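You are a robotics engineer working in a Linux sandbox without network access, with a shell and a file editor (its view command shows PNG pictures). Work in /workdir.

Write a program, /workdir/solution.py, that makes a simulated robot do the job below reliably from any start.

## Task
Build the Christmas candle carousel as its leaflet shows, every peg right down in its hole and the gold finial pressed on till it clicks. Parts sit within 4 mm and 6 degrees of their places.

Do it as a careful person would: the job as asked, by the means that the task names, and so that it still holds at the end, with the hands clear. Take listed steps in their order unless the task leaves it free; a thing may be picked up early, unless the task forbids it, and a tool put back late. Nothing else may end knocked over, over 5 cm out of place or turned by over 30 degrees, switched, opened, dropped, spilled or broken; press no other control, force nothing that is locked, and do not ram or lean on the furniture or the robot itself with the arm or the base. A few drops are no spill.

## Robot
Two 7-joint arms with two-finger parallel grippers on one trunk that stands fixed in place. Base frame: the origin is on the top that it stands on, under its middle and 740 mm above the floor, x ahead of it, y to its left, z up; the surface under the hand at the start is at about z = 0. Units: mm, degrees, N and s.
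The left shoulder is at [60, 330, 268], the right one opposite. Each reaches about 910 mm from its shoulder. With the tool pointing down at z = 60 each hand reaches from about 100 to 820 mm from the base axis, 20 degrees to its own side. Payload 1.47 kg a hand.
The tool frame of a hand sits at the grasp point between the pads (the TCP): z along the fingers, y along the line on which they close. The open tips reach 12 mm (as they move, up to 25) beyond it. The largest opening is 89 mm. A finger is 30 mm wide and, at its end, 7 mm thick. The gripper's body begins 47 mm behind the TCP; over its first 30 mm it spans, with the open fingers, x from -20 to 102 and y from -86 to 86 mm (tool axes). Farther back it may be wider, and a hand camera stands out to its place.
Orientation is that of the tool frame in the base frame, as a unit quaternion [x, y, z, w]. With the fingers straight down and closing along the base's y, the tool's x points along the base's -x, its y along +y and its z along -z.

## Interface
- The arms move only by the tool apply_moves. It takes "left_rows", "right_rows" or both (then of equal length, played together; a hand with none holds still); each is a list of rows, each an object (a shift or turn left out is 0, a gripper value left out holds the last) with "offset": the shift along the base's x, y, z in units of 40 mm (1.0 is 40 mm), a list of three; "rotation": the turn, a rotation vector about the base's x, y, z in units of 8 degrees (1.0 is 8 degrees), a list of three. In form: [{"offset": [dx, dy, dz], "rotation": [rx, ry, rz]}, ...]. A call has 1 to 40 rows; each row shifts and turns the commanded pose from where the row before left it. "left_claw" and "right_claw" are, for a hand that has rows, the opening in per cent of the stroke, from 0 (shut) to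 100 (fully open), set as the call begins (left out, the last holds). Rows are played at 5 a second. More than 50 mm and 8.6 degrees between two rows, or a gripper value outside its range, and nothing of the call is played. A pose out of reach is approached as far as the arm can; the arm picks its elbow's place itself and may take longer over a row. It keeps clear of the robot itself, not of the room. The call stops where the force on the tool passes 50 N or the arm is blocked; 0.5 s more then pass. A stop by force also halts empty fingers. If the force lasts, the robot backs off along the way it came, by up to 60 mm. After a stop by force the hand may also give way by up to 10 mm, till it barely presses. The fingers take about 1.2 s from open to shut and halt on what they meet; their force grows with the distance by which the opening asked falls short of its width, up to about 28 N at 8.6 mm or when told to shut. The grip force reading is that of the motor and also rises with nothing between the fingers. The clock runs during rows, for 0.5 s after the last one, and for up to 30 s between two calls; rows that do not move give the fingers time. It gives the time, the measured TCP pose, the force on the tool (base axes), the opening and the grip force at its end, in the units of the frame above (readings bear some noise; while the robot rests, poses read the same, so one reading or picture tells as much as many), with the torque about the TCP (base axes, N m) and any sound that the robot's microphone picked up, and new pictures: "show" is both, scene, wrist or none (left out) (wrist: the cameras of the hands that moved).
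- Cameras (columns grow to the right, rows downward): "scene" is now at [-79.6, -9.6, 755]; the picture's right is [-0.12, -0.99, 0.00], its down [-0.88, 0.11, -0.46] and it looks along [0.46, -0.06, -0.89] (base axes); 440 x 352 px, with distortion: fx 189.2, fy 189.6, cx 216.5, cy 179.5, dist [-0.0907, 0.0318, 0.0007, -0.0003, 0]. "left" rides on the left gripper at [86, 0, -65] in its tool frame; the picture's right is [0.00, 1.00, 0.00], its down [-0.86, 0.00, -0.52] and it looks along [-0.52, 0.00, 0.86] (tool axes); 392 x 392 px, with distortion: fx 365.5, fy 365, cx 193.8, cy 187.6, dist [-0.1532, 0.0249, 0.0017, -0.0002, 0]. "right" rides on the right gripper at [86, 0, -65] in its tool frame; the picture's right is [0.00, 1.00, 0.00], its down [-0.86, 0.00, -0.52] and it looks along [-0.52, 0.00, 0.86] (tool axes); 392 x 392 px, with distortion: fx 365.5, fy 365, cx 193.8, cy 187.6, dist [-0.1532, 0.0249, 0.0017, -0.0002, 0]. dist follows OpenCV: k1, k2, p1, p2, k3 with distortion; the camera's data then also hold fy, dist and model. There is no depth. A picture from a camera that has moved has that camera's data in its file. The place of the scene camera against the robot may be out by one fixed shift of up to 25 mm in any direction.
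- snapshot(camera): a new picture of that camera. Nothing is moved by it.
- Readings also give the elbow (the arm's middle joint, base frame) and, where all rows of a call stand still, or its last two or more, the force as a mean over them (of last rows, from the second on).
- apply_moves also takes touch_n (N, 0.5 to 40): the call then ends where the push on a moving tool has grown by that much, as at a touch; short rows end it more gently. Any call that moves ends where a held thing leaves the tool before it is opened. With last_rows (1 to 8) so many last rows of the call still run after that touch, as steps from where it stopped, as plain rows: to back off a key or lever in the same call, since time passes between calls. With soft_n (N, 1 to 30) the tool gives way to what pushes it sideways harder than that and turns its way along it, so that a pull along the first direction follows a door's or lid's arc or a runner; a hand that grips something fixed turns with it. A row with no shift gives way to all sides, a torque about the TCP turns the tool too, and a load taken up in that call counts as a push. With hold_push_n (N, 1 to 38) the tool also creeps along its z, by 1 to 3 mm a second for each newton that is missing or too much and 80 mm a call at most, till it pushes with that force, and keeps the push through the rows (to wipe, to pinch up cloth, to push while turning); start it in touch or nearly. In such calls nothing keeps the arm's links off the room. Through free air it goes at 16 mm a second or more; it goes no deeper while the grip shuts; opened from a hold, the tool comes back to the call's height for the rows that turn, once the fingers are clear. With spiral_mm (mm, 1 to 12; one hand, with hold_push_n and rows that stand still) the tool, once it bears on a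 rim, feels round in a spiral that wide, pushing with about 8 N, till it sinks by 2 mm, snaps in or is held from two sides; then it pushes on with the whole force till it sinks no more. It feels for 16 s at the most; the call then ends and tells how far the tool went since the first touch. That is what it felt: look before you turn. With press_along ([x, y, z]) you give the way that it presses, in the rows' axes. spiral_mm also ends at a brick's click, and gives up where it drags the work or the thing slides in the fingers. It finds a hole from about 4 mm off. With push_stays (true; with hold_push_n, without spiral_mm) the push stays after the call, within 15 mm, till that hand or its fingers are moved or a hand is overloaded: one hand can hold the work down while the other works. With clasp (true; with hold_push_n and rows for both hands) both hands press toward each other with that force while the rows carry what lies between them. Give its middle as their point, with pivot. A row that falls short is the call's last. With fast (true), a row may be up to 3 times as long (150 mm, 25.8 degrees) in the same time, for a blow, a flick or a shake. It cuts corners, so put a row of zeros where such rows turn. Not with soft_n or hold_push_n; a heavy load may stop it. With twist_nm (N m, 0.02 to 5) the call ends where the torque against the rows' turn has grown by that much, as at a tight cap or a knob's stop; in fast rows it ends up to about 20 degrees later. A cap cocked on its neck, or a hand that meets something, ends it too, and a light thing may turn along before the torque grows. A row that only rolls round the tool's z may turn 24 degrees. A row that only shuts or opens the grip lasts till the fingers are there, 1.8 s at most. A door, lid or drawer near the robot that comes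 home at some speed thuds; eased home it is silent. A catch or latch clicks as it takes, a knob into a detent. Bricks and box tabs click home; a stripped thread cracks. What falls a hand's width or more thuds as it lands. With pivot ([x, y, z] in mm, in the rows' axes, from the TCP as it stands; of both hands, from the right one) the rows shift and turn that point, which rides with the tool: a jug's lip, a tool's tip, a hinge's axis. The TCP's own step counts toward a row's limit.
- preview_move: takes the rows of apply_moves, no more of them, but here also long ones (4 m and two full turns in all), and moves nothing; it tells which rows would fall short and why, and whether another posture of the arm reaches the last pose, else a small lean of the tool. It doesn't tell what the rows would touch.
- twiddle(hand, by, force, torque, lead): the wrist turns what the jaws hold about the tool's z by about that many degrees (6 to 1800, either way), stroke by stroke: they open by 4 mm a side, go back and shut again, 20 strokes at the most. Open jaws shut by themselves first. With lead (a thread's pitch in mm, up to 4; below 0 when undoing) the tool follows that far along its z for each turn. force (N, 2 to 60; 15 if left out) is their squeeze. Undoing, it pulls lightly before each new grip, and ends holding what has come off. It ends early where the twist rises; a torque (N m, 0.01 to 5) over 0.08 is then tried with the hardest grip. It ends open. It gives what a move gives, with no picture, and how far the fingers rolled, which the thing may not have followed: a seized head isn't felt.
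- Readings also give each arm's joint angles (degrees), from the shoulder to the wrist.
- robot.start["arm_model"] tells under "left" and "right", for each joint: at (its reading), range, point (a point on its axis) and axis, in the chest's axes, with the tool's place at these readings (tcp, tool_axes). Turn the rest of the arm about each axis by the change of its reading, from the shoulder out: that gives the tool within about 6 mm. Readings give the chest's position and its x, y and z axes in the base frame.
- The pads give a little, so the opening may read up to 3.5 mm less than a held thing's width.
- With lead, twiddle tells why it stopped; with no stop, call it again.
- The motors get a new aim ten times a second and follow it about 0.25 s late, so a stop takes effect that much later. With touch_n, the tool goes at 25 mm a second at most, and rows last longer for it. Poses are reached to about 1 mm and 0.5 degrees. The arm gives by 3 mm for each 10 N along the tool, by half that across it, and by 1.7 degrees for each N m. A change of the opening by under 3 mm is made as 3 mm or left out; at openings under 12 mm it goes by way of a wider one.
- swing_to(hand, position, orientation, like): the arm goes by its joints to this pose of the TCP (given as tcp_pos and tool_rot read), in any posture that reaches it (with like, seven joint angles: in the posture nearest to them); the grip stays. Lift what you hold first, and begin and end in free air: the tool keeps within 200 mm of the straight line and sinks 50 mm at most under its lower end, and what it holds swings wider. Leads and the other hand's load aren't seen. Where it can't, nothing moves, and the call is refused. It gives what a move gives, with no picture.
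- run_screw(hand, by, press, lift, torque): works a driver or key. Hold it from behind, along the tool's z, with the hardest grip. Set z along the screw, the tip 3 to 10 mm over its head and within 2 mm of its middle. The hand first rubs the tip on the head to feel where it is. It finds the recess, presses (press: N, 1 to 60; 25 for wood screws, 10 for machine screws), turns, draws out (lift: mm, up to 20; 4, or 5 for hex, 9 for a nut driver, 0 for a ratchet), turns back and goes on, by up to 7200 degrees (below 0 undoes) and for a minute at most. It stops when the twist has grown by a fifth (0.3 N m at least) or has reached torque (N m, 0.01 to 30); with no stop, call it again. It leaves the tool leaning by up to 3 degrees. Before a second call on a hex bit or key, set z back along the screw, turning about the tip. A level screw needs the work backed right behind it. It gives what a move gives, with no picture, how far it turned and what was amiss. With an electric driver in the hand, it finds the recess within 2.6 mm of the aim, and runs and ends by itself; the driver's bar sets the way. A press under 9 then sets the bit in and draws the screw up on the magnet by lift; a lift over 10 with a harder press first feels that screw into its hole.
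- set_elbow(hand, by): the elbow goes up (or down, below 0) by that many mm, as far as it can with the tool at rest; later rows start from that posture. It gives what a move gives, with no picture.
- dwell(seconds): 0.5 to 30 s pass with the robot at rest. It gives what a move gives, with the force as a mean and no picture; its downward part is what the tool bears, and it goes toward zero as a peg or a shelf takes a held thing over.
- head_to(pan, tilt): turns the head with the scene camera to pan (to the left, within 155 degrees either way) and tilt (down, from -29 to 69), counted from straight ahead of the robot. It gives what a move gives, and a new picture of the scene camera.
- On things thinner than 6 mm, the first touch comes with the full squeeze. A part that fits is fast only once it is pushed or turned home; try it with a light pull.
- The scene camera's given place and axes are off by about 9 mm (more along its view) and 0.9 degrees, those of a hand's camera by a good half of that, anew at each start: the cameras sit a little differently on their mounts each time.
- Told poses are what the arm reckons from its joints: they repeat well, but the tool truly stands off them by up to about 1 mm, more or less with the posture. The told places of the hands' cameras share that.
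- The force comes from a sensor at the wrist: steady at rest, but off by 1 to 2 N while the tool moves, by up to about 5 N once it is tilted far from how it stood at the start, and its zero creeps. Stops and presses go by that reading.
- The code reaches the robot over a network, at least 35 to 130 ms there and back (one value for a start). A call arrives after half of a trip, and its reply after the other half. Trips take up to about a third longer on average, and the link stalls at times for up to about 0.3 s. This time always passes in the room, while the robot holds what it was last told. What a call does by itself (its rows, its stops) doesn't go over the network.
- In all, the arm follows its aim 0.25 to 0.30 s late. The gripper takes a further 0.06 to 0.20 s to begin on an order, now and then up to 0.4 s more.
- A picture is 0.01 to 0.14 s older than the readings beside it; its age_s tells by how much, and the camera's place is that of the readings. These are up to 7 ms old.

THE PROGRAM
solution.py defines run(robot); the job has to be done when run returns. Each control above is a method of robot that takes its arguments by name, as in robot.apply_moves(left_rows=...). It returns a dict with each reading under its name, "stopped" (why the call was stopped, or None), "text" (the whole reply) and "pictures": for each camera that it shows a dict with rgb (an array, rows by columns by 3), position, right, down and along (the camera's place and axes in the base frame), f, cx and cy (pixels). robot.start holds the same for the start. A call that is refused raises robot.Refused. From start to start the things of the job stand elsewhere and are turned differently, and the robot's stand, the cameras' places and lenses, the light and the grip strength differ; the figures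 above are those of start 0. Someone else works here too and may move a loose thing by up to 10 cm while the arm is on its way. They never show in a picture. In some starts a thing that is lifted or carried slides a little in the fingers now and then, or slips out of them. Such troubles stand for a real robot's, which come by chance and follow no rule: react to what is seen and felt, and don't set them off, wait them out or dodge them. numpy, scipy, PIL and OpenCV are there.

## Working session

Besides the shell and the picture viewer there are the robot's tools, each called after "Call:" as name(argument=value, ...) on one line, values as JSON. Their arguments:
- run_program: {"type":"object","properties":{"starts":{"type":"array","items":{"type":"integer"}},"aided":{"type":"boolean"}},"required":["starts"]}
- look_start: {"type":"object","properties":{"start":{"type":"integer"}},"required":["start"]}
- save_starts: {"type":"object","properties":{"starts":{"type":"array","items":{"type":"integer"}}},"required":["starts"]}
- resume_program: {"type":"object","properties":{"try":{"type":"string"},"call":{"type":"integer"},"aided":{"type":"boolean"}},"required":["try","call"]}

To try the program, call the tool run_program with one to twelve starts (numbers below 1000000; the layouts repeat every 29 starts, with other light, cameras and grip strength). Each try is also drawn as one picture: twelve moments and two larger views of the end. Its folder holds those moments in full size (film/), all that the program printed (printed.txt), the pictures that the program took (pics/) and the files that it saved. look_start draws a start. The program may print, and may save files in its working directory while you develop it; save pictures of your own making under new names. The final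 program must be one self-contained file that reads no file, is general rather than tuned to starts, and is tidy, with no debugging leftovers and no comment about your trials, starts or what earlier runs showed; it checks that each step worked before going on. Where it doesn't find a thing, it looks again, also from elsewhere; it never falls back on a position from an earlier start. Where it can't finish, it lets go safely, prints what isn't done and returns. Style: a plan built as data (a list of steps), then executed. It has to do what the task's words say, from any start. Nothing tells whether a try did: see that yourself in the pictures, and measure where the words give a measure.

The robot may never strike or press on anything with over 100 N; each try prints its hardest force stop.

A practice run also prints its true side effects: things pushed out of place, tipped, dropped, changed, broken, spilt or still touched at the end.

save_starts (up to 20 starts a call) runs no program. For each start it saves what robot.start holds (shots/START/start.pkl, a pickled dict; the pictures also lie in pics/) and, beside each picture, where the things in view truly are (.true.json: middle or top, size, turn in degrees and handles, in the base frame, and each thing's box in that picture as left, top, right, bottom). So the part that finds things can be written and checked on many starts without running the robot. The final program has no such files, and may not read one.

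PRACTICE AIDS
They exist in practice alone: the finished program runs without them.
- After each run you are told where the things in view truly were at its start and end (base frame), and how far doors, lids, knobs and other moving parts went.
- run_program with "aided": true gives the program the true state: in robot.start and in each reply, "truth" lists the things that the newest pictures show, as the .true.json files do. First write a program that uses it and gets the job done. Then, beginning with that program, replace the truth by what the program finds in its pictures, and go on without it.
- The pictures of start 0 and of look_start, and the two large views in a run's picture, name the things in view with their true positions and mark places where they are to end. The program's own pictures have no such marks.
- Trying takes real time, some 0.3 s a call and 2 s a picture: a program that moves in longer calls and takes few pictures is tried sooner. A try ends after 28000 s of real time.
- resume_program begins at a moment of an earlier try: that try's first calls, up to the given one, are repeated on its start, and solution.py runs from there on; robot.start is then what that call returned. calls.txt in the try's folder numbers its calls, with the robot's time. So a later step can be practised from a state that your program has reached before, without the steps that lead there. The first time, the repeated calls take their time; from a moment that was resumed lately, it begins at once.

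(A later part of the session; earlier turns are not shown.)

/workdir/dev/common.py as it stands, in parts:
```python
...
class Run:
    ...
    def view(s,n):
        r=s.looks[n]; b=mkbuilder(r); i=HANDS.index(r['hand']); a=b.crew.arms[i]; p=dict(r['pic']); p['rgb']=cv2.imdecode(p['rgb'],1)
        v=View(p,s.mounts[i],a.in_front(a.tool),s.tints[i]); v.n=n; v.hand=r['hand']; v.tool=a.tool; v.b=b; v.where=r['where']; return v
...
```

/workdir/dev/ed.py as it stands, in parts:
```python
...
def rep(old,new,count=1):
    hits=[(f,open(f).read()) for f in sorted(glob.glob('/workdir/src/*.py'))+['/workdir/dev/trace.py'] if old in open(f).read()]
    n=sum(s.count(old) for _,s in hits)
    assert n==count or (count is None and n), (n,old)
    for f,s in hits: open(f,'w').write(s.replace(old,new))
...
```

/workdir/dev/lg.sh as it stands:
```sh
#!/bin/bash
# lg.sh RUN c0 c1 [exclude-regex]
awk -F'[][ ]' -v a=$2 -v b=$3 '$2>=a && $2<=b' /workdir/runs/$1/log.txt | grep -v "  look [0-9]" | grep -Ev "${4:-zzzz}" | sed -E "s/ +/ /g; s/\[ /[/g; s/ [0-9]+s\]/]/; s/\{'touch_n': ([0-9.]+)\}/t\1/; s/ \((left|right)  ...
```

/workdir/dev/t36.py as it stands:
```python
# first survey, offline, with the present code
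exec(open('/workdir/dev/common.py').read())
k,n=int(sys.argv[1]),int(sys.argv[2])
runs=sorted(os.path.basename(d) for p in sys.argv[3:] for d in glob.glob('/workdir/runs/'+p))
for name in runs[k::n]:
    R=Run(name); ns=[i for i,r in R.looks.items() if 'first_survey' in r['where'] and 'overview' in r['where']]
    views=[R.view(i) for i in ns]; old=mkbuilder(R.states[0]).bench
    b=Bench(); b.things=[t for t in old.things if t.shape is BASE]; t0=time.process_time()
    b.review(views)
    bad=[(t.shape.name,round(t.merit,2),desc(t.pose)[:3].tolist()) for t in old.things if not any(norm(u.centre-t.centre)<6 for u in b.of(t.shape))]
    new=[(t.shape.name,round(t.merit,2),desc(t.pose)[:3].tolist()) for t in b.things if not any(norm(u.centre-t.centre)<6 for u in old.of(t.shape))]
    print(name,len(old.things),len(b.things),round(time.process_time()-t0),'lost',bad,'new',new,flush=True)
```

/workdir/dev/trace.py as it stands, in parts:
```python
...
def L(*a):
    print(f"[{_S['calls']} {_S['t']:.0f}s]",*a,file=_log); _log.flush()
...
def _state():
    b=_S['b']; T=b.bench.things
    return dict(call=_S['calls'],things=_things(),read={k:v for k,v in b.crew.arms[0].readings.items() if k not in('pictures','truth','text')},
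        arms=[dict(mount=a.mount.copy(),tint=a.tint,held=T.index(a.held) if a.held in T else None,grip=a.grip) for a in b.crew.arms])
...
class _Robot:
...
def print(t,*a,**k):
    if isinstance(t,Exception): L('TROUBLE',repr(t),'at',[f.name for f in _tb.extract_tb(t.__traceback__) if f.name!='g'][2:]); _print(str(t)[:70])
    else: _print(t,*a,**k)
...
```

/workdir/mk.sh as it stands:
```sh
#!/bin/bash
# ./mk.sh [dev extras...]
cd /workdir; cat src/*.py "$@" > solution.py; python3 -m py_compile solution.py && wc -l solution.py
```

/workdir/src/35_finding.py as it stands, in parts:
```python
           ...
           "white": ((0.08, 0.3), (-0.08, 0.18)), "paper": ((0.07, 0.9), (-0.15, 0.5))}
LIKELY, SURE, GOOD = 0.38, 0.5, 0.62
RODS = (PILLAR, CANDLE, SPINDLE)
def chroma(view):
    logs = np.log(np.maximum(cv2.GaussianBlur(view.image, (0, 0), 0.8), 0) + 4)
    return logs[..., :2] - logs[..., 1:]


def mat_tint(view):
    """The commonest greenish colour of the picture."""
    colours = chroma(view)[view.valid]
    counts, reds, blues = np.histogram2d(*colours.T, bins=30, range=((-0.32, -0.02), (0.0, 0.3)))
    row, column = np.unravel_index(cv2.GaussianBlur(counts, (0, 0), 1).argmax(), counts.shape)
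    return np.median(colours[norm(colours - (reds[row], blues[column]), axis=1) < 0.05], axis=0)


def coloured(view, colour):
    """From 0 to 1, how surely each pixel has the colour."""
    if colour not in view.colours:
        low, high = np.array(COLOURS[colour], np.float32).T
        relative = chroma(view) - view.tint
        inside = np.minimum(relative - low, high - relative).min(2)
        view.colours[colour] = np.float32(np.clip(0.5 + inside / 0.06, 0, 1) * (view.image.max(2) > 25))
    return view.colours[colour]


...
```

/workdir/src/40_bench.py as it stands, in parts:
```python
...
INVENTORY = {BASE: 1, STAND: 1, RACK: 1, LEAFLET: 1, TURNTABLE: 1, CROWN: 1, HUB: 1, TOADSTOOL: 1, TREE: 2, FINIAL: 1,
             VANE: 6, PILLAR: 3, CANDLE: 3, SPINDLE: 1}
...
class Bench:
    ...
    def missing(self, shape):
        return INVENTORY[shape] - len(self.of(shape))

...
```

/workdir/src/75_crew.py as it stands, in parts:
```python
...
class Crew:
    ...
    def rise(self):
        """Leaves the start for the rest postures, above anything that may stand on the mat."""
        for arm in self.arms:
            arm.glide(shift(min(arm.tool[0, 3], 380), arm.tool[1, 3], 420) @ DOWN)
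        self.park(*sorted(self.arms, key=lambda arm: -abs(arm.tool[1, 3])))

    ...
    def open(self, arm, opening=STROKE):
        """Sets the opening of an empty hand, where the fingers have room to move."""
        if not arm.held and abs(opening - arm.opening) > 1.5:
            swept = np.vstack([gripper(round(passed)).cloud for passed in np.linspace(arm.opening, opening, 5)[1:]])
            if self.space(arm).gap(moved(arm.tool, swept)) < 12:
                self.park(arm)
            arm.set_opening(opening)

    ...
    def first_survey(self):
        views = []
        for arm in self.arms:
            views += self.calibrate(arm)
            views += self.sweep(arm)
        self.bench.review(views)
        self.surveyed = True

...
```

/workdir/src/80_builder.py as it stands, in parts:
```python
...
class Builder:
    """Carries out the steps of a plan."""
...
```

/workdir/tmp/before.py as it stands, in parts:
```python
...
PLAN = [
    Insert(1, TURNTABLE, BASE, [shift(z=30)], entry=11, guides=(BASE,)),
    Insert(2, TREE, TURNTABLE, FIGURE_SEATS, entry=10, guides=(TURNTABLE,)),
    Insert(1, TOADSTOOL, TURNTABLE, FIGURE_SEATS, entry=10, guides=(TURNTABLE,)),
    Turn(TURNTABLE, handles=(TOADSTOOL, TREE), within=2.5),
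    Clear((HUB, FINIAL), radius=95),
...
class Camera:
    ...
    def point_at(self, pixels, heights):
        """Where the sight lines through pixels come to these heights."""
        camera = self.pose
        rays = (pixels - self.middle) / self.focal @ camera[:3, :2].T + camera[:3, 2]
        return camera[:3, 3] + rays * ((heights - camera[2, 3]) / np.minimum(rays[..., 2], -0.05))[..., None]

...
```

View /workdir/tmp/a.png

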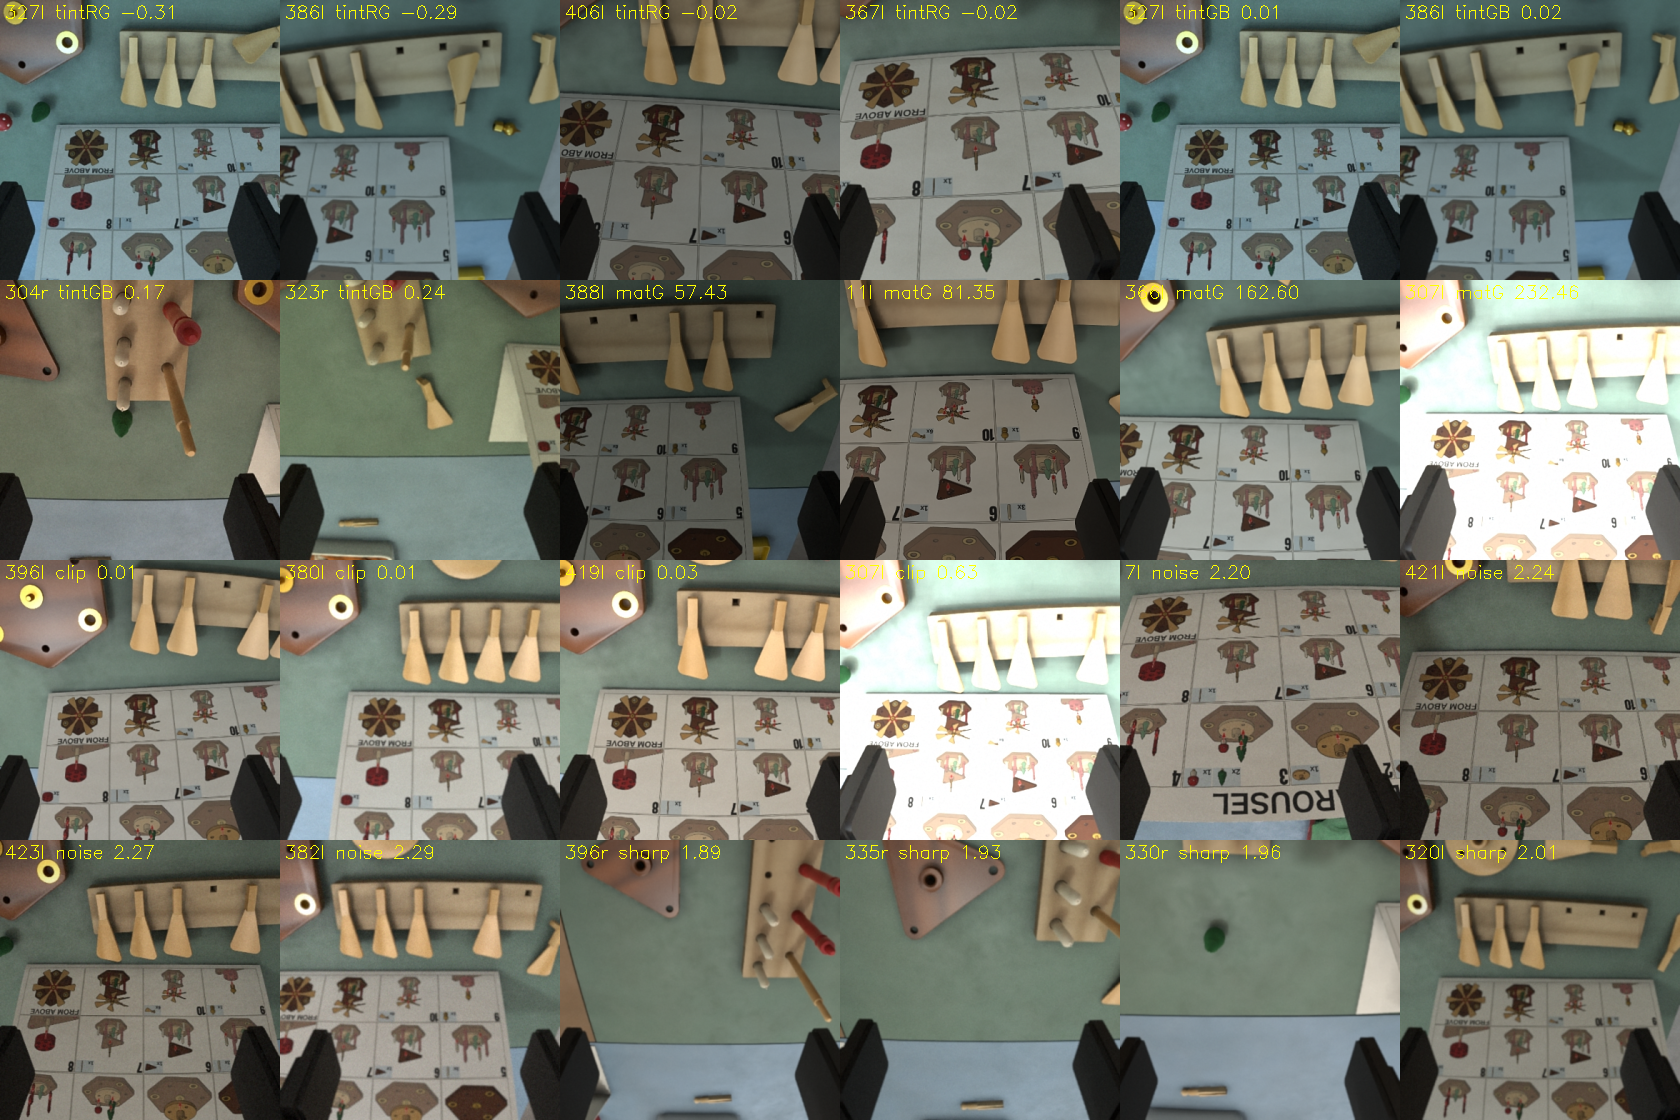

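```bash
cd /workdir
grep -A3 -hE "look [0-9]+ (left|right) .*inspect" runs/02[1-6]*/log.txt | grep -E "refit .*\[[0-9]+, [0-9]+\]" | grep -vE "rack|stand" | awk '{for(i=1;i<=NF;i++) if($i=="d"){print $(i-1)}}' | sort | cut -c1-3 | uniq -c | tr '\n' ';'; echo
for f in runs/02[1-6]*/log.txt; do grep -A3 -hE "look [0-9]+ (left|right) .*inspect" $f | grep -E "refit .*\[[0-9]+(, [0-9]+)?\] 0\.[345]" | grep -vE "rack|stand" | sed -E "s/ +/ /g; s/d \[.*->//; s#^#$(dirname $f | cut -c6-) #"; done | cut -c1-140 | head -60; cat src/37_tumbled.py | head -5; grep -n "tint" src/60_arm.py
```

```text
      5 0.3;     18 0.4;      5 0.5;     15 0.6;    153 0.7;    264 0.8;    201 0.9;     25 Fal;
021_start40 [741 1619s] refit pillar [175, 176] 0.49  [310.6 115. 3.1 90.4 -44.1 1.9]
022_start29 [789 1899s] refit spindle [232, 233] 0.47  [ 220.5 -349.2 21.2 96.1 82.5 88. ]
022_start29 [803 1951s] refit spindle [237, 238] 0.49  [ 394.2 -326.3 6.8 -80.2 84.7 89.6]
022_start29 [835 2053s] refit spindle [250, 251] 0.47  [ 204.1 -258.2 -4.2 54.9 82.8 46.5]
022_start29 [917 2300s] refit spindle [276, 277] 0.48  [ 196.8 -259.1 -5.4 50.1 82.9 41.6]
022_start32 [375 795s] refit candle [85, 86] 0.42  [ 514.5 -248.7 21.3 -174.4 73.9 93.3]
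022_start32 [388 847s] refit candle [90, 91] 0.54  [ 508.9 -194.5 21.4 22.4 86.4 108.6]
022_start32 [422 948s] refit candle [103, 104] 0.47  [ 514.4 -273.7 22.2 -168. 79.1 100.6]
022_start32 [456 1046s] refit candle [116, 117] 0.39  [ 514.2 -273.9 23.4 -140.5 85.5 128.4]
022_start32 [555 1356s] refit candle [155, 156] 0.59  [ 515.3 -274.3 20.7 174. 84.8 81.2]
022_start32 [794 2130s] refit candle [254, 255] 0.48  [ 442.5 -269.9 21.4 95. 82.5 92.8]
022_start32 [809 2187s] refit candle [259, 260] 0.44  [ 514.4 -273.5 22.2 -172.3 76.1 96. ]
022_start45 [484 983s] refit crown [101, 102] 0.42  [ 396.5 -401.1 -0.1 123.8 -0. 0.5]
022_start45 [508 1038s] refit crown [108, 109] 0.43  [ 397.4 -397.8 -0.3 125.5 0.1 0.2]
022_start45 [534 1099s] refit crown [115, 116] 0.47  [ 398.1 -398.4 0. 125.3 0.1 0.2]
022_start45 [561 1161s] refit crown [122, 123] 0.43  [ 398. -398.9 -0.2 125.1 0.1 0.4]
022_start45 [574 1199s] refit crown [125, 126] 0.42  [ 398.2 -399.3 -0.2 123.7 -0.1 0.6]
022_start45 [586 1229s] refit crown [128, 129] 0.39  [ 392. -398.8 0.5 114.1 -0.1 0.2]
022_start45 [603 1269s] refit crown [131, 132] 0.43  [ 391.7 -399.1 -0.2 113.5 0.1 0.5]
022_start45 [645 1370s] refit crown [142, 143] 0.45  [ 392.6 -399.4 -0.2 113.5 0.1 0.8]
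023_start67 [133 294s] refit toadstool [36, 37] 0.59  [ 547.4 -125.7 6.1 140.2 40. -3.7]
023_start73 [396 1014s] refit candle [82, 83] 0.39  [284.4 142.1 31. 139.2 70.9 -88.9]
024_start62 [544 1216s] refit pillar [116, 117] 0.5  [294.9 260.4 30.5 127.7 51.4 92.6]
026_start120 [586 1250s] refit vane [117, 118] 0.38  [346.4 536.2 36.2 77.6 3.5 152.5]
026_start120 [605 1324s] refit vane [124, 125] 0.39  [444.8 351.9 44.2 178.4 6.9 152. ]
026_start120 [688 1572s] refit vane [149, 150] 0.43  [398.2 628.6 26.7 -97.9 -7.8 -82.9]
026_start120 [696 1597s] refit vane [152, 153] 0.46  [ 408.8 628.6 25.9 -101.9 -7.6 -82.9]
026_start125 [137 289s] refit toadstool [36, 37] 0.58  [ 548.9 -117.1 5.6 -19.7 -35.2 3.8]


# ---------------------------------------------------------------- finding what has fallen, however it has landed

HEADINGS = 16
29:        self.other = self.tint = self.held = self.grip = self.lost = None
163:        view = View(picture, self.mount, self.in_front(self.tool), self.tint)
164:        self.tint = view.tint
```

```bash
cd /workdir && W=170 dev/lg.sh 026_start120 600 612 " \. |rack"; echo; W=170 dev/lg.sh 026_start120 682 706 " \. |rack"; sed -n 5,107p src/37_tumbled.py
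```

```text
[605] refit vane [124, 125] 0.39 d [-0.7 3.3 0.9 -0.3 -1.5 4.3] -> [444.8 351.9 44.2 178.4 6.9 152. ]
[605] refit vane [124, 125] 0.93 d [-0. 0. 0. -0. 0. 0.] -> [461.8 352.4 18.3 178.6 -10.3 -0.3]
[605] choose vane [461.8 352.4 18.3 178.6 -10.3 -0.3] firm-direct 0.9 s -> ('left', 'cost', 2.1, 'grasp', [17.0, 0.0, 29.6, 0.0, 15.0, 180.0], 'take', [-1.5, -4.7, 0.3], 
[608] refit vane [126] 0.94 d [0. 0.2 -0. 0.2 -0.3 -0.1] -> [461.8 352.6 18.3 178.6 -10. -0.5]
[608] refit vane [126, 124, 125] 0.93 d [-0. -0. -0.1 -0.2 0.1 0. ] -> [461.8 352.5 18.2 178.6 -10.1 -0.3]

[682] found vane 0.61 [360.5 507.6 25.6 -0. -0.4 0.2]
[682] TROUBLE Trouble("the vane wasn't where it had been") at ['advance', 'add_part', 'make_sure_of']
[682] === advance setting 6 x vane on the hub real 1860 cpu 319 mem 266
[688] refit vane [149, 150] 0.43 d [1.7 0. 1.2 4.6 -4.1 3.7] -> [398.2 628.6 26.7 -97.9 -7.8 -82.9]
[688] refit vane [149, 150] 0.43 d [0. -0. -0.2 0. -0.3 0.2] -> [398.2 628.6 26.5 -97.7 -7.7 -82.6]
[688] choose vane [398.2 628.6 26.5 -97.7 -7.7 -82.6] firm-direct 0.0 s -> None
[688] choose vane [398.2 628.6 26.5 -97.7 -7.7 -82.6] peg_-direct 0.2 s -> None
[688] choose vane [398.2 628.6 26.5 -97.7 -7.7 -82.6] turn-relay 0.9 s -> ('left', 'cost', 19.3, 'grasp', [24.0, -26.7, 6.6, -165.0, 0.0, 90.0], 'take', [-95.8, 7.2, 7.4]
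[691] refit vane [151] 0.39 d [8.9 1.2 0.3 -11.2 1.3 1.5] -> [407.1 629.7 26.8 -96.2 -18.9 -82.5]
[691] TROUBLE Trouble('the vane has shifted') at ['advance', 'add_part', 'relay', 'take', 'get_hold', 'last_look']
[691] === advance setting 6 x vane on the hub real 1901 cpu 330 mem 266
[696] refit vane [152, 153] 0.46 d [1.6 -1.1 -1. 11.3 -1.4 -5.7] -> [408.8 628.6 25.9 -101.9 -7.6 -82.9]
[696] refit vane [152, 153] 0.55 d [1.2 -0.3 -0.8 0.2 -0.8 0.8] -> [400.3 483.3 13.4 99.2 -50.7 150.9]
[696] choose vane [400.3 483.3 13.4 99.2 -50.7 150.9] firm-direct 0.0 s -> None
[696] choose vane [400.3 483.3 13.4 99.2 -50.7 150.9] peg_-direct 0.2 s -> None
[696] choose vane [400.3 483.3 13.4 99.2 -50.7 150.9] turn-relay 0.2 s -> None
[700] refit vane [154, 155] 0.91 d [-0.4 0.9 0.2 -0.4 -1.7 0.5] -> [287.8 555.1 17.6 134.3 13.9 -28.6]
[700] refit vane [154, 155] 0.91 d [-0. 0. 0. -0. 0. -0.] -> [287.8 555.1 17.6 134.3 13.9 -28.6]
[700] choose vane [287.8 555.1 17.6 134.3 13.9 -28.6] firm-direct 1.8 s -> ('left', 'cost', 5.3, 'grasp', [17.0, 0.0, 29.6, 0.0, 15.0, 180.0], 'take', [-53.7, -26.9, 31.4
[703] refit vane [156] 0.96 d [0.3 -0.5 -0.3 -1.3 1.1 -0.9] -> [288. 554.6 17.2 133.9 14. -26.9]
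[703] refit vane [156, 154, 155] 0.92 d [0.1 0. -0.2 0.1 0.4 0.1] -> [288.1 554.6 17. 134. 13.7 -26.6]
HEADINGS = 16


@lru_cache(maxsize=None)
def aspects(shape):
    """Directions all round a shape, and its outline as seen from each of them: points and normals in its own frame."""
    frames = [pose(shape.centre, axes) @ shift(z=-420) for axes in Rotation.random(1200, random_state=0).as_matrix()]
    points, normals = [], []
    for frame in frames:
        at, away = outline(Camera(frame), shape, np.eye(4), [])
        some = np.linspace(0, len(at) - 1, 60).astype(int)
        points.append(at[some] - shape.centre)
        normals.append(away[some] @ frame[:3, :2].T)
    return cKDTree([frame[:3, 2] for frame in frames]), np.float32(points), np.float32(normals)


class Clues:
    """The edges in a view that no known thing accounts for and that have a shape's colour inside, by their headings."""

    def __init__(self, view, shape, known):
        self.view, self.shape, self.known = view, shape, known
        colour = np.max([coloured(view, solid.colour) for solid in shape.solids], axis=0)
        down, right = np.gradient(cv2.GaussianBlur(view.image, (0, 0), 0.7) @ OPPONENT.T, 0.5, axis=(0, 1))
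        fresh, self.edges = ~known_edges(view, known), []
        self.open = view.valid & ~stencil(view, view.in_front, 2)
        for x, y in circle(1, corners=HEADINGS):
            across, along = norm(x * right + y * down, axis=2) ** 2, norm(y * right - x * down, axis=2) ** 2
            inside = np.roll(colour, (round(2.5 * y), round(2.5 * x)), (0, 1))
            self.edges.append(np.uint8(across / (across + 3 * along + 60) * (50 + 200 * inside) * (fresh & self.open)))
        busy = cv2.GaussianBlur(np.max(self.edges, axis=0) / 250, (0, 0), 4)
        self.area = 1e-6 + colour * self.open * np.minimum(1, np.where(stencil(view, known, 1), 0, 0.2) + 8 * busy ** 2)

    def spots(self, chance, count):
        """Random points in space that the view shows in the thing's colour."""
        rows, columns = np.unravel_index(chance.choice(self.area.size, count, p=(self.area / self.area.sum()).ravel()),
                                         self.area.shape)
        return self.view.point_at(np.c_[columns, rows], chance.exponential(40, count))

    def odds(self, points):
        """How much the view speaks for each point being part of the thing."""
        column, row = np.clip(self.view.pixels(points).round().astype(int), 0, self.view.size - 1).T
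        return np.where(self.view.shows(points, self.known), 5 * self.area[row, column] + 0.05, 1)

    def blurred(self, blur):
        disc = cv2.getStructuringElement(cv2.MORPH_ELLIPSE, (2 * int(blur) + 1,) * 2)
        return np.array([np.where(self.open, cv2.GaussianBlur(cv2.dilate(edges, disc), (0, 0), blur), 62)
                         for edges in self.edges])

    def outlines(self, centres, axes):
        """Headings, rows and columns of the outlines, with the thing at each centre and turned to these axes."""
        view, (directions, points, normals) = self.view, aspects(self.shape)
        nearest = directions.query(np.einsum("ni,nij->nj", unit(centres - view.pose[:3, 3]), axes))[1]
        turned = np.float32(axes.transpose(0, 2, 1) @ view.pose[:3, :3])
        seen = points[nearest] @ turned + np.float32(moved(inv(view.pose), centres))[:, None]
        facing = normals[nearest] @ turned
        flat = seen[..., :2] / np.maximum(seen[..., 2:], 5) * np.float32(view.focal) + np.float32(view.middle + 0.5)
        column, row = (np.clip(flat[..., k], 0, view.size[k] - 1).astype(int) for k in (0, 1))
        heading = np.round(np.arctan2(facing[..., 1], facing[..., 0]) * HEADINGS / 2 / np.pi).astype(int)
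        return heading % HEADINGS, row, column

    def merits(self, centres, axes, blur):
        """From 0 to 1, how well each of the outlines lies on the edges."""
        edges = self.blurred(blur)
        return in_batches(lambda *some: edges[self.outlines(*some)].mean(1) / 250, centres, axes)


def borne(thing, known):
    """Whether the thing is about in touch with the mat or with a known thing, and not sunk into the mat."""
    lowest = thing.cloud[:, 2].min()
    if lowest < 8:
        return lowest > -6
    return cKDTree(np.vstack([one.cloud for one in known])).query(thing.cloud)[0].min() < 10


def tumbled(shape, views, known, within):
    """Fitted guesses at things of a shape in any attitude: random poses are sifted and scattered ever finer."""
    chance, clues = np.random.default_rng(), [Clues(view, shape, known) for view in views]
    spots = np.vstack([one.spots(chance, 150000 // len(clues)) for one in clues])
    odds = in_batches(lambda some: np.prod([one.odds(some) for one in clues], axis=0) * within(some) + 1e-9, spots)
    axes = Rotation.random(60000, random_state=chance).as_matrix()
    centres = chance.choice(spots, len(axes), p=odds / odds.sum())
    centres -= np.einsum("nij,nj->ni", axes, chance.choice(shape.cloud, len(axes)) - shape.centre)
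    for blur in (7, 6, 5, 4, 3, 2.5, 2, 1.5, 1.2):
        lowest = centres[:, 2] + in_batches(lambda some: (some @ (shape.points - shape.centre).T).min(1), axes[:, 2])
        merits = np.mean([one.merits(centres, axes, blur) for one in clues], axis=0)
        merits = merits + np.minimum(0, lowest + blur) / 100
        order = np.argsort(-merits)[:6000]
        cells = np.c_[centres[order] / 15, axes[order, :, 2] * 2.5].round()
        best = order[np.sort(np.unique(cells, axis=0, return_index=True)[1])][:int(60 * blur)]
        ranked = [(merits[k], pose(centres[k], axes[k]) @ shift(*-shape.centre)) for k in best]
        parents = np.r_[best, chance.choice(best, 20000)]
        changes = chance.normal(size=(len(parents), 6)) * blur * (np.arange(len(parents)) >= len(best))[:, None]
        levers = np.sqrt(shape.cloud.var(0).sum() - shape.cloud.var(0))
        centres = centres[parents] + 0.8 * changes[:, :3]
        axes = axes[parents] @ Rotation.from_rotvec(changes[:, 3:] / levers).as_matrix()
    things = distinct(shape, ranked, 12)
    things += [Thing(shape, one.pose @ shift(*shape.centre) @ turn("x", 180) @ shift(*-shape.centre))
               for one in things[:4]]
    for thing, spread in product(things, ((2, 2, 2, 4, 4, 4), (1, 1, 1, 2, 2, 2))):
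        thing.pose = slid_along(thing, views, known)
        thing.pose = fitted(thing, views, spread, known)
        thing.merit = -0.02 - 0.04 * (thing.pose[2, 2] < -0.9)
    return [thing for thing in things if within(thing.centre) and borne(thing, known)]
```

```bash
cd /workdir && cp -r src src_bak5 && cat dev/ed.py && cat > tmp/p25.py <<'E'
exec(open('/workdir/dev/ed.py').read())
rep('35_finding','''    """The commonest greenish colour of the picture."""
    colours = chroma(view)[view.valid]
    counts, reds, blues = np.histogram2d(*colours.T, bins=30, range=((-0.32, -0.02), (0.0, 0.3)))
''','''    """The commonest colour of the picture, above all of its part between the robot and the leaflet."""
    usable = view.valid & (view.image.max(2) < BURNT)
    colours, ahead = chroma(view)[usable], view.point_at(np.argwhere(usable)[:, ::-1], 0.0)[:, 0]
    counts, reds, blues = np.histogram2d(*colours.T, bins=70, range=((-0.55, 0.15), (-0.2, 0.5)),
                                         weights=np.where(ahead < 400, 1, 0.05))
''')
rep('35_finding','''    """From 0 to 1, how surely each pixel has the colour."""
''','''    """From 0 to 1, how surely each pixel has the colour. A channel that is burnt out may stand for a brighter one."""
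''')
rep('35_finding','''        inside = np.minimum(relative - low, high - relative).min(2)
''','''        burnt = np.clip((cv2.GaussianBlur(view.image[..., :2], (0, 0), 0.8) - BURNT) / 8, 0, 1)
        inside = np.minimum(relative + 0.3 * burnt - low, high - relative).min(2)
''')
rep('35_finding','''LIKELY, SURE, GOOD =''','''BURNT = 244
LIKELY, SURE, GOOD =''')
E
python3 tmp/p25.py; cat > dev/survey_only.py <<'E'


def run(robot):
    robot=_Robot(robot)
    try:
        b=Builder(robot,PLAN); b.crew.rise(); b.crew.first_survey(); _pk.dump(_state(),_st); _st.flush()
        print(len(b.bench.things),[(t.shape.name,round(float(t.merit),2)) for t in b.bench.things if t.merit<.6],[(s.name,b.bench.missing(s)) for s in INVENTORY if b.bench.missing(s)])
    except Exception:
        L('CRASH',_tb.format_exc()); print(_tb.format_exc()[-200:]); _pk.dump(_state(),_st); _st.flush()
E
./mk.sh dev/trace.py dev/survey_only.py; python3 dev/t36.py 0 1 026_start120
```

```text
import glob
def rep(old,new,count=1):
    hits=[(f,open(f).read()) for f in sorted(glob.glob('/workdir/src/*.py'))+['/workdir/dev/trace.py'] if old in open(f).read()]
    n=sum(s.count(old) for _,s in hits)
    assert n==count or (count is None and n), (n,old)
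    for f,s in hits: open(f,'w').write(s.replace(old,new))
def between(a,b,new):
    hits=[f for f in sorted(glob.glob('/workdir/src/*.py')) if a in open(f).read()]; assert len(hits)==1,(hits,a)
    s=open(hits[0]).read(); assert s.count(a)==1,a; i=s.index(a); j=s.index(b,i+1) if b else len(s); open(hits[0],'w').write(s[:i]+new+s[j:])
3040 solution.py
026_start120 24 24 60 lost [] new []Traceback (most recent call last):
  File "/workdir/tmp/p25.py", line 2, in <module>
    rep('35_finding','''    """The commonest greenish colour of the picture."""
    ~~~^^^^^^^^^^^^^^^^^^^^^^^^^^^^^^^^^^^^^^^^^^^^^^^^^^^^^^^^^^^^^^^^^^^^^^^^
        colours = chroma(view)[view.valid]
        ^^^^^^^^^^^^^^^^^^^^^^^^^^^^^^^^^^
    ...<5 lines>...
                                             weights=np.where(ahead < 400, 1, 0.05))
                                             ^^^^^^^^^^^^^^^^^^^^^^^^^^^^^^^^^^^^^^^
    ''')
    ^^^^
  File "<string>", line 5, in rep
AssertionError: (0, '35_finding')
```

```bash
cd /workdir && sed -i "s/rep('35_finding',/rep(/" tmp/p25.py && python3 tmp/p25.py && ./mk.sh dev/trace.py dev/survey_only.py; python3 dev/t36.py 0 1 026_start120
```

```text
3044 solution.py
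026_start120 24 24 62 lost [('vane', np.float64(0.45), [353.5, 533.4, 34.7]), ('vane', np.float64(0.43), [410.7, 627.8, 32.4]), ('vane', np.float64(0.43), [445.5, 348.6, 43.3]), ('vane', np.float64(0.43), [392.3, 637.5, 33.7])] new [('vane', np.float64(0.9), [361.1, 507.4, 26.7]), ('vane', np.float64(0.86), [360.6, 453.2, 26.7]), ('vane', np.float64(0.89), [464.9, 689.7, 23.6]), ('vane', np.float64(0.86), [462.8, 352.5, 19.0])]
```

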